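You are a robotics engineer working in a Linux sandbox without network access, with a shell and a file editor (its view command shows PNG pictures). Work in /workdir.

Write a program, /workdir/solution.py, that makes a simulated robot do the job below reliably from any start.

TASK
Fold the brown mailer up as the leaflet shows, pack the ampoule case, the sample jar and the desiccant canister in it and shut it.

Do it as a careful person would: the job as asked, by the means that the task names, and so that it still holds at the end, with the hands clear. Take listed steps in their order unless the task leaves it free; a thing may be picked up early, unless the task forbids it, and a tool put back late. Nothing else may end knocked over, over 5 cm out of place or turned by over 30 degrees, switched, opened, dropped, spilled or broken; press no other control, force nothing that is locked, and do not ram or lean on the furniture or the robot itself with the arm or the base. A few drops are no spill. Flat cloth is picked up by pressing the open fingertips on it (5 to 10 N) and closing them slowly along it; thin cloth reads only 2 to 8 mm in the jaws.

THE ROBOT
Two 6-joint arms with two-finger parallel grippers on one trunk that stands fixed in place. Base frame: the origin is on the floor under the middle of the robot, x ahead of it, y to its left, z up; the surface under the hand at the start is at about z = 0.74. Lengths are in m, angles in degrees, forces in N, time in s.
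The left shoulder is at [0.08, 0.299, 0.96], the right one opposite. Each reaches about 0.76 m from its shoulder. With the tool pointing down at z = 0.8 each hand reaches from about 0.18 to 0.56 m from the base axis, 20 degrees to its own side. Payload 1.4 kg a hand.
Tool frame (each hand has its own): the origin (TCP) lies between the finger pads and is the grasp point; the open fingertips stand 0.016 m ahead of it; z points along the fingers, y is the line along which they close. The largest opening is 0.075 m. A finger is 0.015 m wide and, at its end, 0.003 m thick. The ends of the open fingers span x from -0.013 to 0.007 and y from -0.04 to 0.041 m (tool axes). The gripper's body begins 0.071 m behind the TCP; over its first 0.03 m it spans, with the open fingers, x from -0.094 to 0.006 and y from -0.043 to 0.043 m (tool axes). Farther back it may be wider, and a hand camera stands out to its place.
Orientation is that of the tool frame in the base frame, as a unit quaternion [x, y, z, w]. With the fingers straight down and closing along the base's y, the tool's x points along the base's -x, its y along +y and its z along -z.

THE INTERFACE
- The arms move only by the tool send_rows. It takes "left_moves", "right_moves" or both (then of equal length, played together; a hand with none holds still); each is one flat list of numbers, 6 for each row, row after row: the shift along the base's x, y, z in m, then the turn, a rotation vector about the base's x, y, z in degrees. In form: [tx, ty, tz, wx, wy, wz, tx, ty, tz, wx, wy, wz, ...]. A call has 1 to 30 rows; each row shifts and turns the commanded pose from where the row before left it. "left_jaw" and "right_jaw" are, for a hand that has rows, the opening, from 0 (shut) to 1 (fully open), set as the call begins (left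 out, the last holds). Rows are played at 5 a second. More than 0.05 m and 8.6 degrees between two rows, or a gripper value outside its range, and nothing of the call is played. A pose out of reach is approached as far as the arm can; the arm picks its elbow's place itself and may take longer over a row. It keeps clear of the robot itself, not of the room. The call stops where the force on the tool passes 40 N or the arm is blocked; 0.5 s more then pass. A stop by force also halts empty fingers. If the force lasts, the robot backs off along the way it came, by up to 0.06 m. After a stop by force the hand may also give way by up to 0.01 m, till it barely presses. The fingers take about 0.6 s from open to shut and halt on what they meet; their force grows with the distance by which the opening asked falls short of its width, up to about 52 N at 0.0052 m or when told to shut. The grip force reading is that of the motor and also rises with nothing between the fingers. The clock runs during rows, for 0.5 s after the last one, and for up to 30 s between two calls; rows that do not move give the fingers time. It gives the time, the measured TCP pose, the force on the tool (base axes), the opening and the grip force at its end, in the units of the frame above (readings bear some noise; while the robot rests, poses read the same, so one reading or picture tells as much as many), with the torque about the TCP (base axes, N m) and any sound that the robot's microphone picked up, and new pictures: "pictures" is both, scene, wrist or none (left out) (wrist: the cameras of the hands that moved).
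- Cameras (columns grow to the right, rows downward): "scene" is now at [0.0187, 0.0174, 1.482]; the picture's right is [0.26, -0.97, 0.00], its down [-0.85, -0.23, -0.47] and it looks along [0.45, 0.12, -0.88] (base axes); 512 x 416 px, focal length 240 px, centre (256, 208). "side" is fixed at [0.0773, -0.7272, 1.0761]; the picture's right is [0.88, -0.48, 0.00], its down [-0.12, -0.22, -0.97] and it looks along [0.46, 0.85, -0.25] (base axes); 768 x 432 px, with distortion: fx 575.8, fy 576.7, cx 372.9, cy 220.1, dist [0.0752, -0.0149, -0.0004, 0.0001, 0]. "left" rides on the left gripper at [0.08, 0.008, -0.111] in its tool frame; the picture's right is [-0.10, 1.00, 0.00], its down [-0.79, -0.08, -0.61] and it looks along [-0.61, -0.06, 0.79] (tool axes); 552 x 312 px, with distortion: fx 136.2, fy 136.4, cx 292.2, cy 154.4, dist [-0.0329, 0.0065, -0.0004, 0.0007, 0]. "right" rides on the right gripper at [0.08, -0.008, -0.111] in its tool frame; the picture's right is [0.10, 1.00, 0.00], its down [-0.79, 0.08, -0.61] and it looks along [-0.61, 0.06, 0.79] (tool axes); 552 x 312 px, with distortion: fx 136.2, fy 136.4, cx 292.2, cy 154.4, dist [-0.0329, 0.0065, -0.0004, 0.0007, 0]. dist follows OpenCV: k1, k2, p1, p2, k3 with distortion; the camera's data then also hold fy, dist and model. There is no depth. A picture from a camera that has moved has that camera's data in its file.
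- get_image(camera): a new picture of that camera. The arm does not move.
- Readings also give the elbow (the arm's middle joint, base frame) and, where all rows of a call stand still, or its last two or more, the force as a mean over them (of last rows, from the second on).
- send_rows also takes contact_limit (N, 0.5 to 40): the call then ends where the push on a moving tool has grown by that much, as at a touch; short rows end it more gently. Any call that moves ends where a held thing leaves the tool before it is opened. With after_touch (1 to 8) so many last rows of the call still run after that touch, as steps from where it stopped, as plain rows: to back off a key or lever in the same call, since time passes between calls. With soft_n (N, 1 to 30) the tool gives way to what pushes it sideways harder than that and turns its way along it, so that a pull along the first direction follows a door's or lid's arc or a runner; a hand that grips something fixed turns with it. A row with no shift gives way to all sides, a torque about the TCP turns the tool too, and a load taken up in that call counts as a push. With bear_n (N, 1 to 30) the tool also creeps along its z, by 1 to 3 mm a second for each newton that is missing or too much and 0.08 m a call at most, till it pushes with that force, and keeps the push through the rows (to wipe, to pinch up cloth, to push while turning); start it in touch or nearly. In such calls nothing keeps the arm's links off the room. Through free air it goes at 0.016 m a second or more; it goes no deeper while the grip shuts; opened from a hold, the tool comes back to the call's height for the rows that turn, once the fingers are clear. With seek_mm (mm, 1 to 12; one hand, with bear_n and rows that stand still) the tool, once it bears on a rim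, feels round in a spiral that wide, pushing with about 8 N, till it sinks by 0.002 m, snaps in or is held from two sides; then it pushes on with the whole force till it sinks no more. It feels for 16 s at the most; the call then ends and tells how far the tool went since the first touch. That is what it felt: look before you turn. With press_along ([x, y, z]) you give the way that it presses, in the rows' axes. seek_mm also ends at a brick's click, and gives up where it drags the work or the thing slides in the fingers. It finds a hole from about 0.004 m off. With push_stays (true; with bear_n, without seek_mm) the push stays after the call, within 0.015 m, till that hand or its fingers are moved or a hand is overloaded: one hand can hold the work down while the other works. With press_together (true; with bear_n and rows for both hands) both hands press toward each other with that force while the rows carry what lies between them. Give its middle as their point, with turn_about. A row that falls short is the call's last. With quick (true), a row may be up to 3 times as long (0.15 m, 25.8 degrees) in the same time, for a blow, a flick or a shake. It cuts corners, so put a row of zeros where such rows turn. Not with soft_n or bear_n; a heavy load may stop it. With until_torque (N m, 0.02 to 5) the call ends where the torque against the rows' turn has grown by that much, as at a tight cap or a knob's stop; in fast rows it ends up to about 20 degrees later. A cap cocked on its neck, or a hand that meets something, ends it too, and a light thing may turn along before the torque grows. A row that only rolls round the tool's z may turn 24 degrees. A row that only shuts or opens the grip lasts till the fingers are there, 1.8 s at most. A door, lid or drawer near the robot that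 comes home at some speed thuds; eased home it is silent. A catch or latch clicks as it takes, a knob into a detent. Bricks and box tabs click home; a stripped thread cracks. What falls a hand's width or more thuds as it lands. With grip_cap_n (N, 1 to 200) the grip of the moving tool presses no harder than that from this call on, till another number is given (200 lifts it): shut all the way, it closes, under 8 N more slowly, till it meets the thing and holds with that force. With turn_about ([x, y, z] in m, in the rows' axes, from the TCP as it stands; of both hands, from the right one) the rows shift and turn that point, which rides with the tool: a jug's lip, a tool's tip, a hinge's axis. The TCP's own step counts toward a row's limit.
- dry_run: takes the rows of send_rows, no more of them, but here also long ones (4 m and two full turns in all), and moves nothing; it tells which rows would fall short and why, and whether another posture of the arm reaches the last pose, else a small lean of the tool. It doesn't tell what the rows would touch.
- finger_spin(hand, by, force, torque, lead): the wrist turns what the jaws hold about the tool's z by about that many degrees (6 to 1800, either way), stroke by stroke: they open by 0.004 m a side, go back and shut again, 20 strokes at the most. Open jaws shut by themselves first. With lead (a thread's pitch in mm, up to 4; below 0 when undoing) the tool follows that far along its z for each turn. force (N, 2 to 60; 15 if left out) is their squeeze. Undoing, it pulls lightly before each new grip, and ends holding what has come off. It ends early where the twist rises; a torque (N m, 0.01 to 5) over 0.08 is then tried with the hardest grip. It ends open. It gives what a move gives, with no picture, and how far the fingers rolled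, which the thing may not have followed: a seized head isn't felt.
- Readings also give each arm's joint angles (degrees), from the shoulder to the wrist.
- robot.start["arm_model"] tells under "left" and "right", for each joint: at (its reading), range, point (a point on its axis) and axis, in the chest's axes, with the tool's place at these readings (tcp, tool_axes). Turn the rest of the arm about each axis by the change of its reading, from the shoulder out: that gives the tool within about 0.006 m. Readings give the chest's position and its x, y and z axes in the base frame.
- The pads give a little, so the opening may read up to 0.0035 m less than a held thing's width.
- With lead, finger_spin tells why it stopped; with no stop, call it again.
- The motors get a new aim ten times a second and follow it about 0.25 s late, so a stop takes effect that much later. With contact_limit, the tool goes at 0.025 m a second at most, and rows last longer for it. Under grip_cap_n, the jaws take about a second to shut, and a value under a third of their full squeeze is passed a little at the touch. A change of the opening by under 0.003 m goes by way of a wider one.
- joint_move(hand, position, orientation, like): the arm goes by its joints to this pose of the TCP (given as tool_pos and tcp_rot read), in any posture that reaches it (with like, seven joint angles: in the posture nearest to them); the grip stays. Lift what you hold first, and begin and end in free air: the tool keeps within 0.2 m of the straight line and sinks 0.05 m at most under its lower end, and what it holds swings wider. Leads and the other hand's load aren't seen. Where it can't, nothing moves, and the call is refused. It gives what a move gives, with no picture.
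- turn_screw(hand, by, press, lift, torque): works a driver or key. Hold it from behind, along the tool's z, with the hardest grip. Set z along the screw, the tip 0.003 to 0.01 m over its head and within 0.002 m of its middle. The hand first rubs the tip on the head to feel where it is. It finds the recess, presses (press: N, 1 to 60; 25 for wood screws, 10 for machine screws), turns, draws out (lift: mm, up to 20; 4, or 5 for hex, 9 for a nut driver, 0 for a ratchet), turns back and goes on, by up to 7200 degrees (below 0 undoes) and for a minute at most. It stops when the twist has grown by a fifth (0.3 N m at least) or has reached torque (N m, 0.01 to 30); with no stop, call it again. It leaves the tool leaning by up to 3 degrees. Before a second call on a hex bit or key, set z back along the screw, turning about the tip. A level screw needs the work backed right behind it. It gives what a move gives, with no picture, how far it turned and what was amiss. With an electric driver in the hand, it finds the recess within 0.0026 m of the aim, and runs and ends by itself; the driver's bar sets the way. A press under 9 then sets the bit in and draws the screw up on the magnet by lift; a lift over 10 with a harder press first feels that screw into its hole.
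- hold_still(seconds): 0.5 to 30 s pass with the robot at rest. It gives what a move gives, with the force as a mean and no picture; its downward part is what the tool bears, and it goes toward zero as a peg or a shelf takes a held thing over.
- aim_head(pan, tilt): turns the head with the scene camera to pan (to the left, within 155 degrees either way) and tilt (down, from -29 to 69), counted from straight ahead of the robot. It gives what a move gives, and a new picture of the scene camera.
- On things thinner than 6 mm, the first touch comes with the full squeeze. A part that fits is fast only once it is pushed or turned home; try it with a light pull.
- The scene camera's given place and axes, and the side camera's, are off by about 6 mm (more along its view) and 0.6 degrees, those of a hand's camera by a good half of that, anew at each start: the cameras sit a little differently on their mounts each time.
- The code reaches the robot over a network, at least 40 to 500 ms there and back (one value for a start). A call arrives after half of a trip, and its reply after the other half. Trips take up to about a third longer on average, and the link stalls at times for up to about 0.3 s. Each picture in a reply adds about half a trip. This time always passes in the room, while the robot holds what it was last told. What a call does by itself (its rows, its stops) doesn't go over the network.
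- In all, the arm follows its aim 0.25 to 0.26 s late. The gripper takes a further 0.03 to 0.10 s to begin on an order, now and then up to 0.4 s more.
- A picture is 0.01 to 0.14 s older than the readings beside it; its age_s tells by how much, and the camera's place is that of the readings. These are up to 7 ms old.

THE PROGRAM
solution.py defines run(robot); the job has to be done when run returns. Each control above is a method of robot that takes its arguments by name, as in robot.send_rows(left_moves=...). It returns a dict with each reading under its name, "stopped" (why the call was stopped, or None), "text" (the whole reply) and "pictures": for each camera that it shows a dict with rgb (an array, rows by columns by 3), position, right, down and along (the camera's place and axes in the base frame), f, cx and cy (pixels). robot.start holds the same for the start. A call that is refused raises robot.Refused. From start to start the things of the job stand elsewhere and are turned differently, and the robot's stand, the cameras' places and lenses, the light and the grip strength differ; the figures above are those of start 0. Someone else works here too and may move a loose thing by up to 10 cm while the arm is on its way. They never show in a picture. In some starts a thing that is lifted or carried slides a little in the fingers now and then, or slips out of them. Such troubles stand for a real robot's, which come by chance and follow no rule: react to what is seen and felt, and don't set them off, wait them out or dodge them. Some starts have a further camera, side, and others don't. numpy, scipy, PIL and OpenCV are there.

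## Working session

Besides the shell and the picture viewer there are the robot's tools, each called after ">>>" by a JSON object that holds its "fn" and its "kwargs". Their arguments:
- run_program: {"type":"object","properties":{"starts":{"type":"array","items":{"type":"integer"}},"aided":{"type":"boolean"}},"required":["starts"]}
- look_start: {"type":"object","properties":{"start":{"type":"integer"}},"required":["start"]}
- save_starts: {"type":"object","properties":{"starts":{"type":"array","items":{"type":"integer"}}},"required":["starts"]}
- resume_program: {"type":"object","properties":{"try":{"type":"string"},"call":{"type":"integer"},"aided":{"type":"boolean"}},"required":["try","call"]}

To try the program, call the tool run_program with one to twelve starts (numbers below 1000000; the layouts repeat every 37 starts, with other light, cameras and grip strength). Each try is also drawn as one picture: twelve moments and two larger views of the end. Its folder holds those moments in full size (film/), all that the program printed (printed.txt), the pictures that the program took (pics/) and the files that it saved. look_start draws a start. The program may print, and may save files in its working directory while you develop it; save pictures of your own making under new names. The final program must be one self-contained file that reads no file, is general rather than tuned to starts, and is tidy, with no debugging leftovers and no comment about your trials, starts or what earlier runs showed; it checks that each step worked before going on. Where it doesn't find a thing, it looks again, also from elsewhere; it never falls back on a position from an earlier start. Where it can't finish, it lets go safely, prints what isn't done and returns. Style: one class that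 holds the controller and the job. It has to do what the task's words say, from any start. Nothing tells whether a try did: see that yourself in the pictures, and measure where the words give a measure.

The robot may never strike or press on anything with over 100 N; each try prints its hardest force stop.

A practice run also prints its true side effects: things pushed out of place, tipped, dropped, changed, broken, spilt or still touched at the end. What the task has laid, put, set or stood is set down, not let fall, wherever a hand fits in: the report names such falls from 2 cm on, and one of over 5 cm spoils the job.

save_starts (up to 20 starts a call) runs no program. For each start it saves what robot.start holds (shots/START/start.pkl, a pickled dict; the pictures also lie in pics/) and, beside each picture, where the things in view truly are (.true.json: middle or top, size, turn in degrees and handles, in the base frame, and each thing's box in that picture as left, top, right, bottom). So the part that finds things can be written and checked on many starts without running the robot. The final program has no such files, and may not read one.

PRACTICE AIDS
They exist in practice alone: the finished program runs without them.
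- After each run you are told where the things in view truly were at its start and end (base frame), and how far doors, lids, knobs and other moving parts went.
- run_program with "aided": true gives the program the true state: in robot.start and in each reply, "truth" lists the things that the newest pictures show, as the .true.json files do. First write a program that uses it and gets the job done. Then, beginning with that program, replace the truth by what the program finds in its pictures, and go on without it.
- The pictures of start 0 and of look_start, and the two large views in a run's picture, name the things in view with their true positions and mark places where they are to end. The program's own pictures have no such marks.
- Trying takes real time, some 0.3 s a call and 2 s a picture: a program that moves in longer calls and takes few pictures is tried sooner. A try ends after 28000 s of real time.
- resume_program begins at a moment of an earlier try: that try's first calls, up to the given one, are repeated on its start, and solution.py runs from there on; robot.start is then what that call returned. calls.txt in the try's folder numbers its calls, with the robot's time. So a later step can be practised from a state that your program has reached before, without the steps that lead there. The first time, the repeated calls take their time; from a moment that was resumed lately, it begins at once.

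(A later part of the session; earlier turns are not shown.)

```bash
cd /workdir; cat p1.py p2.py
```

```text
# ---------------------------------------------------------------- the things to pack
# Length, width, the height at which it is looked for, and its place in the mailer.

THINGS = {'ampoule case': (70, 30, 16, (40, 0)), 'desiccant canister': (30, 30, 11, (-10, -20)),
          'sample jar': (37, 37, 21, (-37, 16))}
LIKELY, SURE = 0.55, 0.75                                     # scores of a match
PITCH, PITCHES = 12, (12, 0, 25, 35, 43, 49, -12, -25)        # of the hand that packs, and of one that sets aside


def holding(pitch):
    """The fingertips that hold a thing, in the frame of the spot on which it stands."""
    return pose((pitch / 6 - 4, 0, 4 + 7 * abs(sind(pitch))), attitude(0, pitch))


def standing(tip):
    """The place of the thing that these fingertips hold."""
    return np.r_[apply(tip, (-4, 0, -8))[:2], atand(-tip[1, 0], -tip[0, 0])]


def hovering(tip):
    """From where the hand's camera sees the spot of these fingertips past the fingers."""
    return tip @ pose((-24, 0, -64))


# ---------------------------------------------------------------- what is estimated
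# Per arm: joint offsets, base, tool and camera mount; the head camera; one picture's own error; the mailer.

ARM = {'left': slice(0, 24), 'right': slice(24, 48)}
HEAD, SHOT, BOX, CREASES = slice(48, 54), slice(54, 60), slice(60, 63), slice(63, 62 + len(NAMES))
INDEX = {name: CREASES.start + k for k, name in enumerate(NAMES[1:])}
ARM_MEAN = [0, 0.5, 0.8, 0, 0, 0] + [0, 0, 0, 0, -0.9, 0] + [0, 0, -2, 0, 0, 0] + [0] * 6
ARM_SPREAD = [0.4, 0.5, 0.5, 2, 1.6, 1.6] + [10, 3, 3, 0.4, 0.4, 0.4] + [1, 1, 1, 0.3, 0.3, 1] + [2.5, 2.5, 5] + [0.25] * 3
SHOT_SPREAD = [0.7] * 3 + [0.2] * 3
CAMERAS = ('scene',) + HANDS
# Postures in which the arms get to know themselves: aside, height, heading, pitch, lean and gap.
POSTURES = ((130, 130, 0, 10, 10, 75), (110, 65, 0, 0, 42, 40), (170, 70, 60, 20, 0, 20))
# Places from which the hands look for a thing that the head does not see: x, y and heading.
OUTLOOKS = ((330, 170, 100), (330, 200, 0), (400, 280, 10), (330, 150, -40))
# The part of the bench that is mapped: its middle, half its size, and the size of a cell.
BENCH = ((480, 0), (360, 680), 4)


def cells(middle, half, size):
    """The points of a level grid."""
    axes = [m + size * np.arange(-int(h / size), int(h / size) + 1) for m, h in zip(middle, half)]
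    return np.stack(np.meshgrid(*axes, indexing='ij'), -1).astype(float)


def patch(u0, u1, v0, v1):
    """Points all over a level rectangle."""
    return np.array([(u, v, 0) for u in np.linspace(u0, u1, 9) for v in np.linspace(v0, v1, 9)])


def signed_distance(taken):
    """How far each cell of the bench lies outside the taken ones."""
    return BENCH[2] * (cv2.distanceTransform(1 - taken, cv2.DIST_L2, 5) - cv2.distanceTransform(taken, cv2.DIST_L2, 5))


def brownness(tone):
    """1 for card, -1 for what is not, 0 for what is hidden, too dark to tell or may lie on card."""
    red, yellow, light = np.moveaxis(tone, -1, 0)
    card = np.minimum(ramp(red, 0.12, 0.3), ramp(yellow, -0.04, 0.12))
    return np.nan_to_num((2 * card - 1) * np.maximum(ramp(light, -1.0, -0.6), ramp(card, 0.7, 1) * ramp(light, -1.6, -1.3))
                         * (1 - ramp(yellow, 0.55, 0.7)))


class Packer:
    def __init__(self, robot):
        self.robot, self.now = robot, robot.start
        self.x = np.r_[ARM_MEAN, ARM_MEAN, np.zeros(CREASES.stop - 48)]
        self.cov = np.diag(np.r_[ARM_SPREAD, ARM_SPREAD, [5] * 3, [0.5] * 3, SHOT_SPREAD, 8, 8, 2,
                                 [0.3] * len(INDEX)] ** 2)
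        self.mount = {h: inv(self.read(h)) @ self.stated(self.now['pictures'][h]) for h in HANDS}
        self.sent, self.aim, self.angles, self.slack = {}, {}, {}, {}
        self.jaw = {hand: 75 for hand in HANDS}
        self.adrift = set()                                   # hands whose last command the robot changed
        self.clicks, self.creased = 0, False                  # tabs heard; whether the tuck has been folded
        self.things, self.put = {}, {}                        # where the things are, and where they were set down
        self.pressed, self.locked, self.pinched = set(), set(), set()   # sides pressed, sides locked, wings squeezed
        self.room = self.footing = self.spare = None          # charts of the bench
        self.across = self.straight = None                    # the two places at which the mailer is worked on
        for hand in HANDS:
            self.restart(hand)

    # ------------------------------------------------------------ readings and estimates

    def read(self, hand):
        return pose(1000 * np.array(self.now[hand + '_tool_pos']),
                    Rotation.from_quat(self.now[hand + '_tcp_rot']).as_matrix())

    def gap(self, hand):
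        return 1000 * self.now[hand + '_finger_gap']

    @staticmethod
    def stated(picture):
        axes = np.array([picture[k] for k in ('right', 'down', 'along')]).T
        return pose(1000 * np.array(picture['position']), Rotation.from_matrix(axes).as_matrix())

    def arm_errors(self, hand, x):
        e, base = x[ARM[hand]], np.array([60, 300 * SIDE[hand], 920])
        return e[:6], pose(e[6:9]) @ about(base, e[9:12]), nudge(e[12:18]), nudge(e[18:])

    def tool(self, hand, angles, x):
        offsets, base, tool, _ = self.arm_errors(hand, x)
        return base @ forward(hand, angles + offsets)[0] @ tool

    def tip(self, hand):
        """Where the fingertips really are."""
        return self.tool(hand, inverse(hand, self.read(hand))[0] - FLEX * self.strain(hand), self.x) @ TIP

    def strain(self, hand):
        """How far a load holds each joint back from its command."""
        return inverse(hand, self.sent[hand])[0] - self.slack[hand] - inverse(hand, self.read(hand))[0]

    @staticmethod
    def levers(hand, angles):
        tool, points, axes = forward(hand, angles)
        return np.cross(axes, (tool @ TIP)[:3, 3] - points)

    def effort(self, hand):
        """The force with which the fingertips push, in the mailer's frame."""
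        levers = self.levers(hand, inverse(hand, self.read(hand))[0]) / (STIFFNESS * FRICTION)[:, None]
        return np.linalg.lstsq(levers, self.strain(hand) / FRICTION, rcond=None)[0] @ self.box()[:3, :3]

    def where(self, hand, frame=np.eye(4)):
        """The fingertips in a frame that is given in the mailer's."""
        return (inv(self.box() @ frame) @ self.tip(hand))[:3, 3]

    def motor_angles(self, hand, tip):
        offsets, base, tool, _ = self.arm_errors(hand, self.x)
        angles, reach = inverse(hand, inv(base) @ tip @ inv(tool @ TIP))
        return angles - offsets, reach

    def spheres(self, hand, tip, gap=0):
        return arm_spheres(hand, inverse(hand, tip @ inv(TIP))[0], gap)

    def box(self, x=None):
        return on_table((self.x if x is None else x)[BOX])

    def crease(self, name):
        return self.x[INDEX[name]]

    def card(self):
        """Small spheres along the edges of the panels that stand up."""
        frames = panel_frames(self.box(), self.x[CREASES])[EDGES[:, 0].astype(int)]
        points = np.einsum('nij,nj->ni', frames[:, :3, :2], EDGES[:, 1:3]) + frames[:, :3, 3]
        return np.c_[points, np.full(len(points), CARD)][points[:, 2] > TABLE + 10]

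    def assume(self, part, mean, spread):
        """Forget what was known of a part of the estimate and start it anew."""
        if isinstance(part, str):
            part = slice(INDEX[part], INDEX[part] + 1)
        self.x[part] = mean
        self.cov[part, :] = self.cov[:, part] = 0
        self.cov[part, part] = np.diag(np.broadcast_to(np.square(spread), self.x[part].shape))

    def assume_at(self, box):
        self.assume(BOX, (box[0, 3], box[1, 3], atand(box[1, 0], box[0, 0])), (5, 5, 3))

    # ------------------------------------------------------------ pictures

    def shoot(self, camera):
        """A picture, its colours relative to the bench's, and the readings that go with it."""
        if camera not in self.now['pictures']:
            self.now['pictures'].update(self.robot.get_image(camera=camera)['pictures'])
        picture = self.now['pictures'][camera]
        rgb = cv2.GaussianBlur(picture['rgb'].astype(np.float32), (5, 5), 0.6)
        red, green, blue = np.moveaxis(np.log(rgb + 4), -1, 0)
        tone = np.dstack([red - green, green - blue, green])
        lit = tone[(tone[..., 2] > 4.1) & (tone[..., 1] > -0.1)]
        tone -= np.median(lit[lit[:, 0] < np.percentile(lit[:, 0], 5) + 0.07], 0)
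        return dict(picture, name=camera, tone=tone, brown=rgb[..., 0] - rgb[..., 1], light=rgb.mean(2),
                    angles=inverse(camera, self.read(camera))[0] if camera in HANDS else None,
                    robot=np.vstack([self.spheres(h, self.tip(h), self.gap(h)) for h in HANDS]))

    def camera(self, picture, x=None):
        x, name = self.x if x is None else x, picture['name']
        if name not in HANDS:
            return self.stated(picture) @ nudge(x[HEAD]) @ nudge(x[SHOT])
        return (self.tool(name, picture['angles'], x) @ TIP @ nudge(x[SHOT]) @ inv(TIP)
                @ self.mount[name] @ nudge(x[ARM[name]][18:]))

    def from_above(self, picture, grid, height=0):
        """The picture's colours on a level grid; nan where the robot is in the way."""
        camera = self.camera(picture)
        eye, points = camera[:3, 3], np.dstack([grid, np.full(grid.shape[:2], TABLE + height)])
        local = apply(inv(camera), points)
        pixels = np.where(local[..., 2:] > 0.3 * norm(local, axis=2)[..., None], project(picture, local), -9)
        tone = cv2.remap(picture['tone'], pixels.astype(np.float32), None, cv2.INTER_LINEAR, borderValue=[np.nan] * 3)
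        rays = points[::3, ::3] - eye
        centres, radii = picture['robot'][:, :3] - eye, picture['robot'][:, 3] + 12 * (picture['name'] == 'scene')
        around_eye = norm(centres, axis=1) < 45
        limits = np.sqrt((centres[~around_eye] ** 2).sum(1) - radii[~around_eye] ** 2)
        hidden = ((rays / norm(rays, axis=2)[..., None]) @ centres[~around_eye].T > limits).any(2)
        for level in (PLATE_MIDDLE[2] + PLATE_HALF[2], PLATE_MIDDLE[2] - PLATE_HALF[2]):
            crossing = eye + rays * ((level - eye[2]) / rays[..., 2:])
            hidden |= (abs(crossing - PLATE_MIDDLE) < PLATE_HALF + 5).all(2)
        tone[cv2.resize(hidden.astype(np.float32), grid.shape[1::-1]) > 0.3] = np.nan
        return tone

    # ------------------------------------------------------------ finding the mailer by its area

    def view(self, picture, grid):
        """What is needed to compare the mailer's model with a picture."""
        tone = self.from_above(picture, grid)
        brown = brownness(tone)
        weight = ramp(brown, 0.3, 0.9)
        shade = np.nan_to_num(tone[..., 2])
        return dict(eye=self.camera(picture)[:3, 3], grid=grid, brown=brown, weight=weight,
                    shade=weight * (shade - np.average(shade, weights=weight + 1e-9)))

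    @staticmethod
    def paint(view, frames):
        """Which panel each cell of a view should show, counted from 1."""
        eye, grid = view['eye'], view['grid']
        labels = np.zeros(grid.shape[:2], np.uint8)
        corners = np.einsum('nij,nj->ni', frames[CORNER_PANEL, :3], CORNERS)
        flat = eye[:2] + (corners - eye)[:, :2] * ((eye[2] - TABLE) / np.maximum(eye[2] - corners[:, 2:], 15))
        flat = np.round((flat - grid[0, 0])[:, ::-1] * 16 / (grid[1, 0, 0] - grid[0, 0, 0])).astype(np.int32)
        middles = np.array([np.bincount(CORNER_PANEL, c) for c in corners.T]).T / np.bincount(CORNER_PANEL)[:, None]
        for k in np.argsort(middles[:, 2] - 0.2 * norm((middles - eye)[:, :2], axis=1)):
            cv2.fillPoly(labels, [flat[CORNER_PANEL == k]], int(k) + 1, shift=4)
        return labels

    def match(self, views, x):
        """How well the model covers just the card, with each panel evenly shaded."""
        frames, score = panel_frames(self.box(x), x[CREASES]), 0
        for view in views:
            labels = self.paint(view, frames)
            inside = labels > 0
            count, shade = (np.bincount(labels[inside], view[key][inside], 1) for key in ('weight', 'shade'))
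            score += view['brown'][inside].sum() + 6 * (shade ** 2 / (count + 20)).sum()
        return score

    def agreement(self, view):
        """The share of the model's area that the picture confirms."""
        brown = view['brown'][self.paint(view, panel_frames(self.box(), self.x[CREASES])) > 0]
        return brown.clip(0).sum() / (abs(brown).sum() + 50)

    def scan(self, views, ranges):
        """Improve the estimate one number at a time, each within its range; gives the score and the estimate."""
        x = self.x.copy()
        for i, (low, high) in ranges.items():
            x[i] = x[i] if low - 3 < x[i] < high + 3 else (low + high) / 2
        for share in (1, 1, 0.25):
            for i, (low, high) in ranges.items():
                span = share * (high - low)
                values = np.linspace(max(low, x[i] - span), min(high, x[i] + span), int(np.clip(span / 7, 6, 16)))
                values = np.r_[x[i], values]
                scores = [self.match(views, np.r_[x[:i], value, x[i + 1:]]) for value in values]
                x[i] = values[np.argmax(scores)]
        return max(scores), x

    def search(self, picture):
        """Look for the mailer, in the shape that it is believed to have, all over the bench."""
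        view = self.view(picture, cells((420, 60), (560, 640), 5))
        x, best, turn = self.x.copy(), (-np.inf, None), 60 if self.locked else 180
        for yaw in self.x[BOX][2] + np.arange(-turn, turn, 5):
            x[BOX] = 420, 60, yaw
            shape = self.paint(view, panel_frames(self.box(x), x[CREASES]))[56:-56, 72:-72] > 0
            scores = cv2.matchTemplate(view['brown'].astype(np.float32), shape.astype(np.float32), cv2.TM_CCORR)
            i, j = np.unravel_index(scores.argmax(), scores.shape)
            best = max(best, (scores[i, j], (420 + 5 * (i - 56), 60 + 5 * (j - 72), wrap(yaw))))
        self.x[BOX] = best[1]

    def inspect(self, *guesses, cameras=CAMERAS, spread=4):
        """Find the mailer anew, in the best of some guesses at its shape; each gives the ranges of some creases."""
        pictures = [self.shoot(camera) for camera in cameras]
        for last in (False, True):
            grid = cells(apply(self.box(), MIDDLE)[:2], (300, 300), 2.5)
            views = [self.view(picture, grid) for picture in pictures]
            near = {i: (self.x[i] - d, self.x[i] + d) for i, d in zip(np.r_[BOX], (14, 14, 7))}
            found = [self.scan(views, {**near, **{INDEX[name]: guess[name] for name in guess}}) for guess in guesses or [{}]]
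            self.x = max(found, key=lambda option: option[0])[1]
            at_limit = any(min(self.x[i] - low, high - self.x[i]) < 0.5 for i, (low, high) in near.items())
            if self.agreement(views[0]) > 0.85 and (last or not at_limit):
                self.assume(BOX, self.x[BOX], (spread, spread, 1.5))
                for name in set().union(*guesses):
                    self.assume(name, self.crease(name), 3)
                if sum(map(self.fit_card, pictures)):
                    return
            if not last:
                self.search(pictures[0])
        raise RuntimeError('the mailer is not seen as expected')

    # ------------------------------------------------------------ fitting edges

    def twists(self, frame_of, x, parts):
        """How a frame moves with each number of the estimate."""
        out, back = np.zeros((6, len(x))), inv(frame_of(x))
        for i in np.r_[parts]:
            step = frame_of(x + 0.01 * np.eye(len(x))[i]) @ back
            out[:, i] = 100 * np.r_[step[:3, 3], step[2, 1], step[0, 2], step[1, 0]]
        return out

    @staticmethod
    def edge_motion(picture, camera, points, along, outward):
        """Pixels of edge points, the edge's normals there, and how a twist moves them along these."""
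        back = inv(camera)
        pixels, *moved = [project(picture, apply(back, points + 0.1 * d)) for d in (0, along, outward, *np.eye(3))]
        tangent, out, *shifts = 10 * (np.array(moved) - pixels)
        normal = tangent[:, ::-1] * (1, -1) / (norm(tangent, axis=1)[:, None] + 1e-9)
        normal *= np.sign((normal * out).sum(1))[:, None]
        gain = (np.array(shifts) * normal).sum(2).T
        return pixels, normal, gain, np.c_[gain, np.cross(points, gain)]

    def card_edges(self, picture, x):
        """The mailer's outline as the picture should show it."""
        camera, frames = self.camera(picture, x), panel_frames(self.box(x), x[CREASES])
        eye, panel = camera[:3, 3], EDGES[:, 0].astype(int)
        u, v, up, origin = frames[panel][:, :3].transpose(2, 0, 1)
        middle = origin + EDGES[:, 1:2] * u + EDGES[:, 2:3] * v + CARD / 2 * up
        outward = EDGES[:, 3:4] * u + EDGES[:, 4:5] * v
        hidden_cut = ((eye - middle) * outward).sum(1) < 0
        points = middle + up * (CARD / 2 * hidden_cut * np.sign(((eye - middle) * up).sum(1)))[:, None]
        pixels, normal, gain, motion = self.edge_motion(picture, camera, points, np.cross(up, outward), outward)
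        pixel = gain / ((gain * gain).sum(1)[:, None] + 1e-9)
        seen = (apply(inv(camera), points)[:, 2] > 30) & np.isfinite(sample(picture['light'], pixels))
        keep = np.flatnonzero(seen)
        behind, beside, within = (first_hit(frames, eye, middle[keep] + k * pixel[keep]) for k in (1.5, 4, -2))
        keep = keep[np.isinf(behind) & np.isinf(beside) & np.isfinite(within)]
        parts = (ARM[picture['name']] if picture['name'] in HANDS else HEAD, SHOT)
        twists = self.twists(self.box, x, BOX) - self.twists(lambda y: self.camera(picture, y), x, parts)
        jacobian = motion[keep] @ twists
        for k, (_, point, axis, _) in enumerate(list(PANELS.values())[1:], 1):
            spin = np.radians(frames[k][:3, :2] @ axis)
            twist = np.r_[np.cross(apply(frames[k], (*point, CARD / 2)), spin), spin]
            jacobian[:, CREASES.start + k - 1] = motion[keep] @ twist * CARRIED[panel[keep], k]
        return pixels[keep], normal[keep], jacobian

    def finger_edges(self, picture, x):
        """The open fingers' outline as their own camera should show it."""
        hand, half = picture['name'], self.gap(picture['name']) / 2
        z, thick, slant = FINGER.T
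        lines = []
        for s in (1, -1):
            for line, out in ((np.c_[6 + 0 * z, s * (half + thick), z], s), (np.c_[slant, s * half + 0 * z, z], -s)):
                lines += [(p, line[-1] - line[0], (0, out, 0)) for p in line]
            lines += [((5, s * (half + 0.8), 16), (0, 1, 0), (0, 0, 1))] * 4
        points, along, outward = np.array(lines, float).transpose(1, 0, 2)

        def mount(y):
            return self.mount[hand] @ nudge(y[ARM[hand]][18:])

        pixels, normal, _, motion = self.edge_motion(picture, mount(x), points + (0, -0.7, 0), along, outward)
        return pixels, normal, -motion @ self.twists(mount, x, np.r_[ARM[hand]][18:])

    @staticmethod
    def edge_offsets(image, light, pixels, normal, reach):
        """How far out along each normal the image falls most steeply; nan where no edge shows."""
        steps = np.arange(-reach.max() - 1.5, reach.max() + 1.51, 0.25)
        line = pixels[:, None] + steps[None, :, None] * normal[:, None]
        profile, steps = sample(image, line), steps[6:-6]
        fall = np.nan_to_num(profile[:, :-12] - profile[:, 12:])
        if light is not None:
            shade = sample(light, line, 0)
            fall[np.minimum(shade[:, :-12], shade[:, 12:]) < 0.4 * np.nanmedian(shade[:, 0])] = 0
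        best = (fall * np.exp(-0.5 * (steps / reach[:, None]) ** 2) * (abs(steps) <= reach[:, None])).argmax(1)
        peak = fall[np.arange(len(best)), best]
        weight = np.clip(fall - 0.6 * peak[:, None], 0, None) * (abs(np.arange(len(steps)) - best[:, None]) < 8)
        return np.where(peak > 12, (weight * steps).sum(1) / (weight.sum(1) + 1e-9), np.nan)

    def fit(self, picture, edges, image, light=None, noise=1.0):
        """Refine the estimate until the edges lie where the picture has them; gives whether enough of them do."""
        self.assume(SHOT, 0, np.array(SHOT_SPREAD) * (1 if picture['name'] in HANDS else 0.25))
        prior, x = inv(self.cov), self.x.copy()
        for share in (1, 0.7, 0.45, 0.3, 0.15, 0.05):
            pixels, normal, jacobian = edges(picture, x)
            if len(pixels) < 10:
                return False
            spread = np.sqrt(((jacobian @ self.cov) * jacobian).sum(1))
            reach = np.clip(2 + 2.5 * share * np.minimum(spread, 10), 2.5, None)
            offsets = self.edge_offsets(image, light, pixels, normal, reach)
            found = np.isfinite(offsets)
            a, b, scale = jacobian[found], offsets[found], reach[found] / 4
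            step = np.zeros(len(x))
            for width in (3, 2, 1, 1, 1):
                weight = 1 / (1 + ((b - a @ step) / (width * scale)) ** 2) / noise ** 2
                information = prior + a.T @ (a * weight[:, None])
                step = np.linalg.solve(information, a.T @ (weight * b) - prior @ (x - self.x))
            x += step
        close = (abs(b - a @ step) < 1).sum()
        self.last_fit = close, found.sum(), len(pixels)
        if close < max(15, 0.5 * found.sum()):
            return False
        self.x, self.cov = x, inv(information)
        self.cov = (self.cov + self.cov.T) / 2
        return True

    def fit_card(self, picture):
        return self.fit(picture, self.card_edges, picture['brown'], picture['light'])

    def fit_fingers(self, picture):
        return self.fit(picture, self.finger_edges, -picture['light'], noise=0.5)
```

```bash
cd /workdir; cat p3.py p4.py
```

```text
    # ------------------------------------------------------------ finding the things and the free bench

    def spot(self, picture, name, grid):
        """The best match for a thing on a grid: its score and its (x, y, yaw)."""
        length, width, height, _ = THINGS[name]
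        tone, size = self.from_above(picture, grid, height), grid[1, 0, 0] - grid[0, 0, 0]
        seen = np.isfinite(tone[..., 0]).astype(np.float32)
        red, yellow, light = np.moveaxis(np.nan_to_num(tone), -1, 0)
        blue = ramp(-yellow, 0.25, 0.45)
        colour = {'ampoule case': np.maximum(blue, ramp(red - 1.5 * yellow, 0.08, 0.2) * ramp(light, -1.0, -0.7)),
                  'desiccant canister': 1.2 * ramp(yellow, 0.42, 0.65) * ramp(red, 0.35, 0.5),
                  'sample jar': ramp(-light, 0.45, 0.8) * (1 - ramp(red, 0.2, 0.27) * ramp(yellow, 0.03, 0.1))}[name]
        ground = np.maximum((abs(red) < 0.1) & (abs(yellow) < 0.13), (red > 0.17) & (yellow > 0.08)) * (1 - colour).clip(0)
        offsets, best = cells((0, 0), (54, 54), size), (-np.inf, None, None)

        def mean(values, kernel):
            kernel = (kernel / kernel.sum()).astype(np.float32)
            return cv2.filter2D(values, -1, kernel, borderType=cv2.BORDER_CONSTANT)

        for yaw in range(0, 180, 12) if length > width else [0]:
            along, across = np.moveaxis(abs(offsets @ rot((0, 0, yaw))[:2, :2]), -1, 0)
            out = np.maximum(along - length / 2, across - width / 2) if length > width else np.hypot(along, across) - width / 2
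            inside, ring = out < 0, (out > 5) & (out < 14)
            score = (mean(colour, inside) / (0.2 + 0.8 * mean(seen, inside))
                     - (mean(seen * (1 - ground) + 0.5 * colour, ring) + 0.02) / (mean(seen, ring) + 0.02))
            if length > width:
                score -= 0.5 * (1 - ramp(mean(blue, out < 3), 0.01, 0.05))
            peak = np.unravel_index(score.argmax(), score.shape)
            best = max(best, (score[peak], peak, yaw))
        score, peak, yaw = best
        along, across = np.moveaxis((grid - grid[peak]) @ rot((0, 0, yaw))[:2, :2], -1, 0)
        window = (abs(along) < length / 2 + 5) & (abs(across) < width / 2 + 6)
        if seen[window].mean() < 0.97 or score < 0.3:
            return score - 0.1, np.r_[grid[peak], yaw]
        weights = colour[window] + 1e-9
        (xx, xy), (_, yy) = np.cov(grid[window].T, aweights=weights)
        return score, np.r_[np.average(grid[window], 0, weights), atand(2 * xy, xx - yy) / 2]

    def find(self, name, pictures, near=None, to_beat=LIKELY):
        """Look for a thing all over the bench or near a place, and note where it is if the score beats the given one."""
        grid = cells((460, 60), (340, 540), 3) if near is None else cells(near[:2], (150, 150), 1.5)
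        score, place = max((self.spot(picture, name, grid) for picture in pictures), key=lambda found: found[0])
        if score > to_beat:
            self.things[name] = place
        return max(score, to_beat)

    def map_bench(self, pictures):
        """Chart how far each spot is from anything in the way, and how far inside the bench's near edge."""
        grid = cells(*BENCH)
        tones = np.array([self.from_above(picture, grid) for picture in pictures])
        seen, green = np.isfinite(tones[..., 0]), (abs(tones[..., 0]) < 0.09) & (abs(tones[..., 1]) < 0.11) & (tones[..., 2] > -0.7)
        green = np.where(seen[0], green[0], green.any(0))
        green = cv2.morphologyEx(green.astype(np.uint8), cv2.MORPH_OPEN, np.ones((4, 4), np.uint8))
        _, labels, sizes, _ = cv2.connectedComponentsWithStats(green)
        green = np.isin(labels, 1 + np.flatnonzero(sizes[1:, 4] > 0.15 * sizes[1:, 4].max()))
        hull = cv2.approxPolyDP(cv2.convexHull(grid[green].astype(np.float32)), 12, True)[:, 0].astype(float)
        footing, beyond = np.full(green.shape, np.inf), np.zeros(green.shape, bool)
        for a, b in zip(hull, np.roll(hull, -1, 0)):
            inward = (b - a)[::-1] * (-1, 1) / norm(b - a)
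            if a @ inward > 0:
                footing = np.minimum(footing, (grid - a) @ inward)
            else:
                beyond |= (grid - a) @ inward < 0
        taken = seen.any(0) & ~green & (footing > 32)
        view = self.view(pictures[0], grid)
        blank = self.paint(view, panel_frames(self.box(), self.x[CREASES])) > 0
        taken &= cv2.dilate(blank.astype(np.uint8), np.ones((9, 9), np.uint8)) == 0
        for name, place in self.things.items():
            taken &= norm(grid - place[:2], axis=2) > THINGS[name][0] / 2 + 26
        taken = cv2.morphologyEx((taken | beyond).astype(np.uint8), cv2.MORPH_OPEN, np.ones((3, 3), np.uint8))
        self.room, self.footing = signed_distance(taken), np.minimum(footing, 1000)

    @staticmethod
    def charted(chart, points):
        """A chart's values at these points."""
        middle, half, size = BENCH
        cell = (np.asarray(points)[..., :2] - middle + half) / size
        return map_coordinates(chart, np.moveaxis(cell, -1, 0), order=1, mode='nearest')

    # ------------------------------------------------------------ moving

    def restart(self, hand):
        """Take the hand's present place as the one it was sent to."""
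        self.sent[hand] = self.read(hand)
        self.angles[hand], self.slack[hand] = inverse(hand, self.sent[hand])[0], np.zeros(6)
        self.aim[hand] = (self.tip(hand), FREE)

    def at(self, point, matrix, force=FREE):
        """A waypoint given in the mailer's frame: fingertips there, pushing with that force."""
        box = self.box()
        return box @ pose(point, matrix), box[:3, :3] @ force

    def command(self, hand, tip, force):
        """The pose to send so that the soft, sticky joints bring the fingertips there and push with that force."""
        angles = self.motor_angles(hand, tip)[0]
        levers = self.levers(hand, angles)
        give = (1 + FLEX) * levers @ force / STIFFNESS
        angles = angles + give / max(norm(np.radians(give) @ levers) / MOST_GIVE, 1)
        self.slack[hand] = np.clip(self.slack[hand] + 3 * (angles - self.angles[hand]), -FRICTION, FRICTION)
        self.angles[hand] = angles
        return forward(hand, np.clip(angles + self.slack[hand], LOWEST + 1, HIGHEST - 1))[0]

    def route(self, hand, waypoints, step):
        """The waypoints with enough others between them for one row each."""
        path, (a, pull) = [], self.aim[hand]
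        for b, push in waypoints:
            count = int(max(norm(b[:3, 3] - a[:3, 3]) / step, norm(rotvec(b @ inv(a))) / 6.5, norm(push - pull) / 5) + 0.99)
            path += [(blend(a, b, t), pull + t * (push - pull)) for t in np.linspace(0, 1, max(count, 1) + 1)[1:]]
            a, pull = b, push
        return path

    def plan_rows(self, routes, rest, braced):
        """The rows for these routes, each with the number of its waypoint; a braced hand pushes against the other."""
        rows = []
        for i in range(max(map(len, routes.values())) + rest):
            goals = {}
            for hand, route in routes.items():
                self.aim[hand] = route[min(i, len(route) - 1)]
                goals[hand] = self.command(hand, *self.aim[hand])
                if braced:
                    tip, press = self.aim[OTHER[hand]]
                    goals[OTHER[hand]] = self.command(OTHER[hand], tip, press - self.aim[hand][1] * (0.5, 0.5, 0))
            steps = {h: np.r_[(goal - self.sent[h])[:3, 3] / 1000, rotvec(goal @ inv(self.sent[h]))]
                     for h, goal in goals.items()}
            parts = 1 + int(max(max(norm(s[:3]) / 0.049, norm(s[3:]) / 8.5) for s in steps.values()))
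            rows += parts * [(i, {h: s / parts for h, s in steps.items()})]
            self.sent.update(goals)
        return rows

    def send(self, rows, jaws, **options):
        """Play some rows; gives why they were stopped, or None."""
        self.jaw.update(jaws)
        options.update({h + '_moves': [float(v) for row in rows for v in row[h]] for h in rows[0]})
        options.update({h + '_jaw': float(np.clip(gap / 75, 0, 1)) for h, gap in jaws.items()})
        self.now = self.robot.send_rows(**options)
        self.clicks += (self.now.get('heard') or '').count('click')
        if self.now['stopped']:
            self.adrift.update(HANDS)
            for hand in HANDS:
                self.restart(hand)
        for hand, shift, turn in re.findall(r'(left|right) hand out of reach.*?short by ([\d.]+) m and ([\d.]+)', self.now['text']):
            self.adrift.add(hand)
            if float(shift) > 0.012 or float(turn) > 5:
                self.restart(hand)
                raise RuntimeError(f'the {hand} hand fell short of its aim')
        return self.now['stopped']

    def move(self, paths, step=35, jaws=(), rest=0, braced=False, pictures='none', again=2, **options):
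        """Take one or both hands through their waypoints; a stop that leaves the work undisturbed is got over."""
        routes = {hand: self.route(hand, waypoints, step) for hand, waypoints in paths.items()}
        rows = self.plan_rows(routes, rest, braced)
        holding = {h: [aim] for h, aim in self.aim.items() if h not in paths and aim[1].any()}
        for first in range(0, len(rows), 30):
            reason = self.send([row for _, row in rows[first:first + 30]], dict(jaws),
                               pictures=pictures if first + 30 >= len(rows) else 'none', **options)
            if not reason:
                continue
            row = re.search(r'row (\d+)', reason)
            done = rows[min(first + int(row[1]) - 1, len(rows) - 1)][0] if row else 0
            remainder = {h: route[min(done, len(route) - 1):] for h, route in routes.items()}
            behind = max(norm((aims[0][0] - self.tip(h))[:3, 3]) for h, aims in {**remainder, **holding}.items())
            if not (again and row) or behind > 15 + step or 'blocked' in reason:
                raise RuntimeError(reason)
            if holding:
                self.move(holding, again=0)
            return self.move(remainder, step, jaws, rest, braced, pictures, again - 1, **options)

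    def go(self, hand, waypoints, step=35, jaw=None, **options):
        """Take one hand through waypoints that are given in the mailer's frame."""
        self.move({hand: [self.at(*w) for w in waypoints]}, step, {} if jaw is None else {hand: jaw}, **options)

    def both(self, waypoints, step=20, jaw=None, **options):
        """Take both hands through waypoints; these come from a function of the hand."""
        self.move({h: [self.at(*w) for w in waypoints(h)] for h in HANDS}, step,
                  {} if jaw is None else dict.fromkeys(HANDS, jaw), **options)

    def follow(self, hand, waypoints, offset=FREE, gain=0.6, **options):
        """Push from waypoint to waypoint, each shifted by a share of what the fingertips lacked; gives the last shift."""
        for point, matrix, force in waypoints:
            self.go(hand, [(point + offset, matrix, force)], 8, braced=True, **options)
            lack = point - self.where(hand)
            if norm(lack) > 22:
                raise RuntimeError(f'the {hand} hand has strayed from its way')
            offset = np.clip(offset + gain * lack, -15, 15)
        return offset

    def grip(self, hands, gap, rows=3, **options):
        """Work the jaws with the arms at rest."""
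        reason = self.send([dict.fromkeys(hands, np.zeros(6))] * rows, dict.fromkeys(hands, gap), **options)
        if reason:
            raise RuntimeError(reason)

    def wait(self, seconds):
        self.now = self.robot.hold_still(seconds=seconds)

    def reaches(self, hand, tip, spare=12):
        """Whether the arm can take that pose and keep clear of its own plate."""
        angles, reach = self.motor_angles(hand, tip)
        if reach < spare or (angles < LOWEST + 5).any() or (angles > HIGHEST - 5).any():
            return False
        spheres = arm_spheres(hand, angles, 40)[:-6]
        return (norm((abs(spheres[:, :3] - PLATE_MIDDLE) - PLATE_HALF).clip(0), axis=1) - spheres[:, 3]).min() > 12

    def crossing(self, hand, start, end):
        """Poses from one to another, the wrist turning as its joints can."""
        a, b = self.motor_angles(hand, start)[0], self.motor_angles(hand, end)[0]
        count = int(max(abs(b - a).max() / 25, norm((end - start)[:3, 3]) / 40)) + 2
        return [start] + [pose(blend(start, end, t)[:3, 3], self.tool(hand, a + t * (b - a), self.x)[:3, :3])
                          for t in np.linspace(0, 1, count)[1:-1]] + [end]

    def flight(self, hand, tip, lowest):
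        """Waypoints up, over and down, as high as it takes to keep clear of the card."""
        here, card = self.aim[hand][0], self.card()
        for height in TABLE + np.arange(lowest, 240, 25):
            path = self.crossing(hand, *(shifted(f, (0, 0, max(height - f[2, 3], 0))) for f in (here, tip)))
            room = [apart(self.spheres(hand, frame, self.jaw[hand]), card) if len(card) else np.inf for frame in path]
            if min(room) >= min(15, room[0] - 3, room[-1] - 3):
                break
        rises, sinks = int(height > here[2, 3] + 1), int(height > tip[2, 3] + 1)
        return [(frame, FREE) for frame in path[:1] * 2 * rises + path[1:-1] + path[-1:] * 2 * sinks + [tip]]

    def fly(self, tips, height, jaw=None, **options):
        """Take hands to poses in the base frame, crossing at that height at least."""
        self.move({h: self.flight(h, tip, height) for h, tip in tips.items()}, 42,
                  {} if jaw is None else dict.fromkeys(tips, jaw), **options)

    def hop(self, hand, point, matrix, height, jaw=None, **options):
        self.fly({hand: self.at(point, matrix)[0]}, height, jaw, **options)

    def press(self, hand, spot, matrix, force):
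        """Come down on a spot with shut fingers, and keep pushing."""
        point = np.add(spot, (0, 0, 3 * abs(matrix[2, 1]) + 7 * abs(matrix[2, 0])))
        self.go(hand, [(point + (0, 0, z), matrix) for z in (25, 7, 0)] + [(point, matrix, (0, 0, -force))], 25, jaw=0)

    def release(self, hands, distance=30):
        """Stop pushing, and draw back: upright hands straight up, leaning ones along their fingers."""
        paths = {}
        for hand in hands:
            tip = self.aim[hand][0]
            back = np.array([0, 0, 1]) if tip[2, 2] < -0.8 else -tip[:3, 2]
            paths[hand] = [(tip, FREE), (shifted(tip, distance * back), FREE)]
        self.move(paths)

    def let_go(self):
        """After a setback: take the load off, open what grips and draw back; the hand that holds down goes last."""
        for hand in sorted(HANDS, key=lambda h: -self.aim[h][1][2]):
            self.move({hand: [(self.tip(hand), FREE)]})
            self.grip([hand], self.gap(hand) + 16 * (self.gap(hand) > self.jaw[hand] + 1), grip_cap_n=200)
            if self.tip(hand)[2, 3] < TABLE + 190:
                self.release([hand], 45)

    def settle(self, hands):
        """In free air, make sure of the commands of hands that were stopped or fell short."""
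        for hand in self.adrift.intersection(hands):
            self.restart(hand)
            self.now = self.robot.joint_move(hand=hand, position=self.now[hand + '_tool_pos'],
                                             orientation=self.now[hand + '_tcp_rot'], like=self.now[hand + '_joint angles'])
            self.adrift.remove(hand)

    def park(self, hands, **options):
        """Take hands out of the way, and out of the head camera's view."""
        self.fly({h: pose((330, 292 * SIDE[h], TABLE + 320), attitude(0, 28)) for h in hands}, 190, **options)
        self.settle(hands)

    def stand_by(self, hands=HANDS, height=130):
        """Take hands beside the mailer, where their cameras see it."""
        box = self.box()
        x, y = np.clip(box[:2, 3], (350, -40), (450, 130))
        self.fly({h: pose((x, y + SIDE[h] * (170 + 120 * max(SIDE[h] * box[1, 1], 0)), TABLE + height),
                          attitude(-60 * SIDE[h], 10)) for h in hands}, 110, pictures='both')
        self.settle(hands)

    @staticmethod
    def attempt(what, *steps):
        """Whether these steps go through without a setback."""
        try:
            for step in steps:
                step()
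        except RuntimeError as setback:
            print(f'Setback with {what}: {setback}')
            return False
        return True

    def until(self, what, done, step, check, tries=3):
        """Repeat a step until a check shows that it has worked."""
        for _ in range(tries):
            if done():
                return
            if not any(self.attempt(what, first, check) for first in (step, self.let_go, lambda: self.park(HANDS))):
                raise RuntimeError(f'lost track of {what}')
        if not done():
            raise RuntimeError(f'could not manage {what}')

    # ------------------------------------------------------------ feeling and bending panels

    def frame(self, name, changes=()):
        """A panel's frame in the mailer's, with some creases at other angles than now."""
        changes = dict(changes)
        return panel_frames(np.eye(4), [changes.get(n, self.crease(n)) for n in INDEX])[NAMES.index(name)]

    @staticmethod
    def standoff(name, spot, matrix):
        """How far behind a spot of a panel the tips of shut fingers are when the fingers touch it."""
        outline = SHUT @ matrix.T
        over = panel_at(outline + (*spot[:2], 0)) == NAMES.index(name)
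        over[:4] = True
        return outline[over, 2].max()

    def behind(self, name, angle, spot, matrix, push=0, crease=None):
        """A waypoint with the shut fingers at a spot of a panel's outside, when its crease, or another, is at that angle."""
        frame = self.frame(name, {crease or name: angle})
        return apply(frame, (*spot, -self.standoff(name, spot, frame[:3, :3].T @ matrix))), matrix, push * frame[:3, 2]

    def felt(self, hand, name, angle):
        """The angle, near the given one, at which a panel lies against the fingers."""
        for _ in range(4):
            tip = inv(self.box() @ self.frame(name, {name: angle})) @ self.tip(hand)
            angle += atand(tip[2, 3] + self.standoff(name, tip[:2, 3], tip[:3, :3]), radius_of(name, tip[:2, 3]))
        return angle

    def bend(self, hand, name, angle, goal, spot, matrix, stride=25):
        """Push a panel round its crease in strides, each with the force that the last one showed to be needed."""
        needed, extra = SPRING * LENGTH[name] / radius_of(name, spot), 0
        for _ in range(int((goal - angle) / stride) + 5):
            aim = min(angle + stride, goal + 2)
            self.go(hand, [self.behind(name, a, spot, matrix, needed + extra) for a in np.linspace(angle, aim, 4)[1:]],
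                    15, braced=True)
            angle = self.felt(hand, name, aim)
            extra = np.clip(self.effort(hand) @ self.frame(name, {name: angle})[:3, 2] - needed, -1.5, 12)
            if angle > goal - 3:
                break
        return angle
```

```bash
cd /workdir; cat p5.py
```

```text
    # ------------------------------------------------------------ getting ready

    def survey(self):
        """Find the blank and the things, get to know the arms, and choose where to work."""
        self.park(HANDS)
        self.now = self.robot.aim_head(pan=0, tilt=62)
        self.search(self.shoot('scene'))
        self.inspect(cameras=['scene'], spread=14)
        self.calibrate()
        self.look_round(THINGS)
        self.inspect()
        self.map_bench([self.shoot(camera) for camera in CAMERAS])
        self.choose_places()

    def calibrate(self):
        """Learn each arm's errors by looking at its own fingers and at the blank, in several postures."""
        looks = dict.fromkeys(HANDS, 0)
        for aside, height, heading, pitch, lean, gap in 2 * POSTURES:
            x, y = np.clip(apply(self.box(), MIDDLE)[:2], (370, -20), (440, 100))
            self.fly({h: pose((x, y + aside * SIDE[h], TABLE + height), attitude(-heading * SIDE[h], pitch, -lean * SIDE[h]))
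                      for h in HANDS}, 60, gap, pictures='both')
            if not self.fit_card(self.shoot('scene')):
                self.inspect(cameras=['scene'])
            for hand in HANDS:
                picture = self.shoot(hand)
                self.fit_fingers(picture)
                looks[hand] += self.fit_card(picture)
            if min(looks.values()) >= 3:
                return
        raise RuntimeError("the hands' cameras do not make out the blank")

    def look_round(self, names):
        """Look for things all over the bench: with the head, and then with the hands from place to place."""
        self.park(HANDS, pictures='both')
        scores = {name: self.find(name, [self.shoot('scene')]) for name in names}
        for x, y, heading in OUTLOOKS:
            unsure = [name for name in names if scores[name] < SURE]
            if unsure:
                self.fly({h: pose((x, y * SIDE[h], TABLE + 200), attitude(heading * SIDE[h])) for h in HANDS}, 200, pictures='both')
                pictures = [self.shoot(camera) for camera in CAMERAS]
                scores.update({name: self.find(name, pictures, to_beat=scores[name]) for name in unsure})
        for name in names:
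            if scores[name] <= LIKELY:
                raise RuntimeError(f'the {name} is nowhere to be seen')

    def locate(self, name):
        """Find a thing again, first about where it was."""
        if self.find(name, [self.shoot(camera) for camera in CAMERAS], self.things[name]) <= LIKELY:
            self.look_round([name])

    def lack(self, chart, frames, points, wanted):
        """By how much a chart falls short of what is wanted, at the worst of these points in any of these frames."""
        return max(wanted - self.charted(chart, [apply(frame, points) for frame in frames]).min(), 0)

    def elbow_room(self, spheres):
        return (self.charted(self.room, spheres) - spheres[:, 3]).min()

    def sliding(self, goal):
        """Frames on the blank's way to a place: it is shifted first, and then turned about its middle."""
        start, end = self.box() @ pose(MIDDLE), on_table(goal) @ pose(MIDDLE)
        shift = (end - start)[:3, 3]
        between = shifted(start, shift)
        frames = [blend(start, between, t) for t in np.linspace(0, 1, int(norm(shift) / 40) + 2)]
        frames += [blend(between, end, t) for t in np.linspace(0, 1, int(norm(rotvec(end @ inv(start))) / 12) + 2)[1:]]
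        return [frame @ pose(-MIDDLE) for frame in frames]

    def choose_places(self):
        """Choose where the mailer is to lie across for its walls, and where straight for all the rest."""
        outline = CORNERS[:, :3]

        def across(place):
            frames, turn = [on_table(place)], wrap(self.x[BOX][2] - place[2])
            turning = [frames[0] @ about(MIDDLE, (0, 0, angle)) for angle in np.linspace(0, turn, 9)]
            tips = [(hand, frames[0] @ pose(*on_line(v, z, lean)))
                    for hand, v, z, lean in (('left', -130, 40, -52), ('right', 290, 15, 55))]
            arms = np.vstack([self.spheres(*tip)[:-12] for tip in tips])
            hard = sum(not self.reaches(hand, shifted(tip, (0, 0, z))) for hand, tip in tips for z in (0, 50))
            return (3 * self.lack(self.room, turning, outline, 8) + 2 * max(30 - self.elbow_room(arms), 0)
                    + 3 * self.lack(self.footing, frames, patch(-60, 60, -125, 290), 25)
                    + abs(place - (405, 95, 180)) @ (0.3, 0.1, 2) + 300 * hard)

        def straight(place):
            frames = [on_table(place)]
            return (3 * self.lack(self.room, frames, patch(-220, 220, -60, 170), 10)
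                    + self.lack(self.room, frames, patch(-340, 340, -60, 130), 0)
                    + 3 * self.lack(self.footing, frames, patch(-150, 150, -70, 60), 20)
                    + abs(place - (422, 55, -90)) @ (0.5, 0.2, 0))

        self.across = min(np.array(list(itertools.product(range(360, 446, 12), range(-40, 181, 20), range(156, 189, 8)))), key=across)
        self.straight = min(np.array([(x, y, -90) for x in range(410, 451, 6) for y in range(-35, 111, 15) if x + y / 2 > 420]),
                            key=straight)
        turning = [blend(on_table(self.across), on_table(self.straight), t) for t in np.linspace(0, 1, 9)]
        self.keep_free((self.sliding(self.across), outline), (turning, patch(-218, 218, -55, 55)),
                       (turning[:1], patch(-65, 60, -210, 390)), (turning[-1:], patch(-245, 245, -110, 110)),
                       (turning[-1:], patch(-170, 170, -200, 180)))

    def keep_free(self, *areas):
        """Chart how far each spot is from the areas that the work needs; each is some frames and points in them."""
        used, corner = np.zeros(self.room.shape, np.uint8), np.subtract(*BENCH[:2])
        for frames, points in areas:
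            for frame in frames:
                spots = (apply(frame, points)[:, :2] - corner) / BENCH[2]
                cv2.fillConvexPoly(used, cv2.convexHull(np.round(spots[:, ::-1]).astype(np.int32)), 1)
        self.spare = signed_distance(used)

    def lay_out(self):
        self.until('laying out the blank', lambda: self.is_at(self.across, 16, 5), self.slide, self.look, 7)

    def slide(self):
        """Press on the flat blank with both hands and take it toward its place, as far as they can follow it."""
        def pressing(hand, point):
            pitch = 28 * ramp(stretch(hand, point), 420, 620) - 22 * ramp(-point[0], -320, -260)
            tip = pose(point + (0, 0, CARD + 7 * abs(sind(pitch))), attitude(bearing(hand, point), pitch))
            fine = self.charted(self.footing, [point])[0] > 15 and self.reaches(hand, tip, 25) and self.reaches(hand, shifted(tip, (0, 0, 45)))
            return (tip, self.spheres(hand, tip)) if fine else None

        frames = self.sliding(self.across)
        ways = {h: [[pressing(h, apply(frame, (*spot, 0))) for frame in frames] for spot in SPOTS] for h in HANDS}
        options = []
        for left, right in itertools.product(*ways.values()):
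            good = [bool(a and b) and norm((a[0] - b[0])[:3, 3]) > 150 and apart(a[1], b[1]) > 40 for a, b in zip(left, right)]
            count = (good + [False]).index(False)
            if count > 1:
                upright = min(-tip[2, 2] for tip, _ in left[:count] + right[:count])
                abreast = min((left[i][0] - right[i][0])[1, 3] for i in (0, count - 1))
                options.append((count + upright + min(abreast, 220) / 100, count, dict(left=left, right=right)))
        if not options:
            raise RuntimeError('the blank is out of reach')
        _, count, ways = max(options, key=lambda option: option[0])
        self.drag({h: [tip for tip, _ in ways[h][:count]] for h in HANDS})

    def drag(self, tips):
        """Press with both hands and take them along together, pulling as hard as the bench's friction needs."""
        down = np.array((0, 0, -5.0))

        def pulling(a, b):
            shift = (b - a)[:3, 3] * (1, 1, 0)
            return [(blend(a, b, t), down + 3 * shift / (norm(shift) + 1)) for t in (1 / 3, 2 / 3, 1)]

        def between_tips():
            left, right = (self.tip(h)[:2, 3] for h in HANDS)
            return on_table((*(left + right) / 2, atand(*(left - right)[::-1])))

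        self.fly({h: shifted(tips[h][0], (0, 0, 45)) for h in HANDS}, 70, jaw=0)
        self.move({h: [(shifted(tips[h][0], (0, 0, 8)), FREE), (tips[h][0], FREE), (tips[h][0], down)] for h in HANDS}, 15)
        held = inv(between_tips()) @ self.box()
        self.move({h: sum(map(pulling, tips[h], tips[h][1:]), []) for h in HANDS}, rest=1, again=0)
        for _ in range(3):
            lag = {h: (tips[h][-1] - self.tip(h))[:3, 3] * (1, 1, 0) for h in HANDS}
            if max(map(norm, lag.values())) > 6:
                self.move({h: [(tips[h][-1], self.aim[h][1] + 0.13 * lag[h])] for h in HANDS}, rest=1, again=0)
        self.assume_at(between_tips() @ held)
        self.move({h: [(tips[h][-1], down), (tips[h][-1], FREE), (shifted(tips[h][-1], (0, 0, 45)), FREE)] for h in HANDS})

    # ------------------------------------------------------------ handling the things

    def grasp(self, name, place, hand, pitch, any_way=False, spare=20):
        """The cost and the pose of the best way for a hand to hold a thing that stands at a place."""
        length, width = THINGS[name][:2]
        ahead, best = bearing(hand, place), (np.inf, None)
        others = np.vstack([self.card()] + [(*p[:2], TABLE + 8, THINGS[n][0] / 2) for n, p in self.things.items() if n != name])
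        for heading in place[2] + np.array((0, 180)) if length > width and not any_way else ahead + np.arange(-90, 91, 30):
            tip = on_table((*place[:2], heading)) @ holding(pitch)
            if self.reaches(hand, tip, spare) and self.reaches(hand, hovering(tip), spare):
                spheres = self.spheres(hand, tip, width + 28)[:-12]
                room = min(apart(spheres, others) + 15, self.elbow_room(spheres))
                cost = abs(wrap(heading - ahead)) / 15 + abs(pitch - PITCH) + stretch(hand, place) / 50 + max(25 - room, 0)
                best = min(best, (cost, tip), key=lambda option: option[0])
        return best

    def packing_hand(self, name, place):
        """The hand that can take a thing from there straight into the mailer, if one can."""
        cost, hand = min((self.grasp(name, place, hand, PITCH)[0], hand) for hand in HANDS)
        return hand if np.isfinite(cost) else None

    def take(self, name, hand, pitch):
        """Look at a thing from close by, and grip it."""
        place, width = self.things[name], THINGS[name][1]
        self.park(sorted(self.adrift | {OTHER[hand]}))
        self.fly({hand: hovering(self.grasp(name, place, hand, pitch)[1])}, 110, width + 28, pictures='wrist')
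        seen = self.find(name, [self.shoot(hand)], place) > LIKELY
        tip = self.grasp(name, self.things[name], hand, pitch, spare=6)[1]
        if not seen or tip is None or norm(self.things[name][:2] - place[:2]) > 25:
            raise RuntimeError(f'the {name} is not where it was')
        place = self.things[name]
        self.move({hand: [(shifted(tip, (0, 0, 38)), FREE)]}, 15, rest=1, pictures='wrist')
        self.find(name, [self.shoot(hand)], place, SURE)
        if norm(self.things[name][:2] - place[:2]) > 12:
            raise RuntimeError(f'the {name} has moved')
        self.move({hand: [(tip, FREE)]}, 15)
        self.grip([hand], 0, 7, grip_cap_n=25)
        self.check_hold(name, hand)

    def check_hold(self, name, hand):
        if not -6 < self.gap(hand) - THINGS[name][1] < 4:
            raise RuntimeError(f'the {name} is not in the fingers')

    def set_down(self, name, hand, tip, height):
        """Carry the held thing at that height, stand it down where the pose says, and leave it."""
        self.fly({hand: shifted(tip, (0, 0, 25))}, height, again=0)
        self.check_hold(name, hand)
        self.move({hand: [(tip, FREE), (tip, np.array((0, 0, -3.0)))]}, 8, rest=2, again=0)
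        self.things[name] = self.put[name] = standing(tip)
        self.move({hand: [(tip, FREE)]})
        self.grip([hand], THINGS[name][1] + 16, grip_cap_n=200)
        self.move({hand: [(shifted(tip, (0, 0, height)), FREE), (shifted(hovering(tip), (0, 0, height - 40)), FREE)]}, 25, pictures='both')

    def is_aside(self, name):
        """Whether a thing is out of the way of the work and in easy reach, or as nearly so as it could be put."""
        place = self.things[name]
        return (self.charted(self.spare, [place])[0] > THINGS[name][0] / 2 + 6 and min(stretch(h, place) for h in HANDS) < 610
                or name in self.put and norm(place[:2] - self.put[name][:2]) < 15)

    def set_aside(self, name):
        """Move a thing to the nearest free spot, if possible one from which it can be packed."""
        place, half = self.things[name], THINGS[name][0] / 2
        spots = cells(*BENCH[:2], 16).reshape(-1, 2)
        others = np.array([p[:2] for n, p in self.things.items() if n != name])
        lacks = ((self.charted(self.spare, spots), half + 18, 1.5), (self.charted(self.room, spots), 60, 1),
                 (self.charted(self.footing, spots), half + 25, 2), (cdist(spots, others).min(1), half + 60, 1), (spots[:, 0], 305, 0.5))
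        crowding = sum(weight * (wanted - values).clip(0) for values, wanted, weight in lacks)
        ways = sorted((self.grasp(name, place, h, pitch)[0], h, pitch) for h in HANDS for pitch in PITCHES)
        for _, hand, pitch in [option for option in ways if np.isfinite(option[0])]:
            far = stretch(hand, spots)
            cost = crowding + 0.2 * (far - 490).clip(0) + 2 * (far - 590).clip(0) + norm(spots - place[:2], axis=1) / 30
            options = [(cost[i], *self.grasp(name, spots[i], hand, pitch, True)) for i in np.argsort(cost)[:25]]
            tip = min(options, key=lambda option: option[0] + option[1])[2]
            if tip is not None:
                self.take(name, hand, pitch)
                return self.set_down(name, hand, tip, 40)
        raise RuntimeError(f'the {name} cannot be reached')

    def clear_bench(self):
        for name in THINGS:
            self.until(f'setting the {name} aside', lambda: self.is_aside(name), lambda: self.set_aside(name),
                       lambda: self.locate(name), 4)
        self.look()

    def is_inside(self, name):
        return (abs(apply(inv(self.box()), (*self.things[name][:2], 0))[:2]) < (70, 40)).all()

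    def stow(self, name):
        """Carry a thing low to the mailer's side, lift it over, and stand it in its place."""
        hand, (u, v) = self.packing_hand(name, self.things[name]), THINGS[name][3]
        if not hand:
            return self.set_aside(name)
        self.take(name, hand, PITCH)
        beside, inside = (self.box() @ pose(point, rot((0, 0, 90))) @ holding(PITCH)
                          for point in ((-175 * SIDE[hand], v, 35), (u, v, CARD)))
        self.fly({hand: beside}, 40, again=0)
        self.set_down(name, hand, inside, 85)

    def pack(self):
        self.keep_free(([self.box()], patch(-170, 170, -200, 180)))
        for name in THINGS:
            self.until(f'packing the {name}', lambda: self.is_inside(name), lambda: self.stow(name),
                       lambda: self.locate(name), 5)
        self.look()
```

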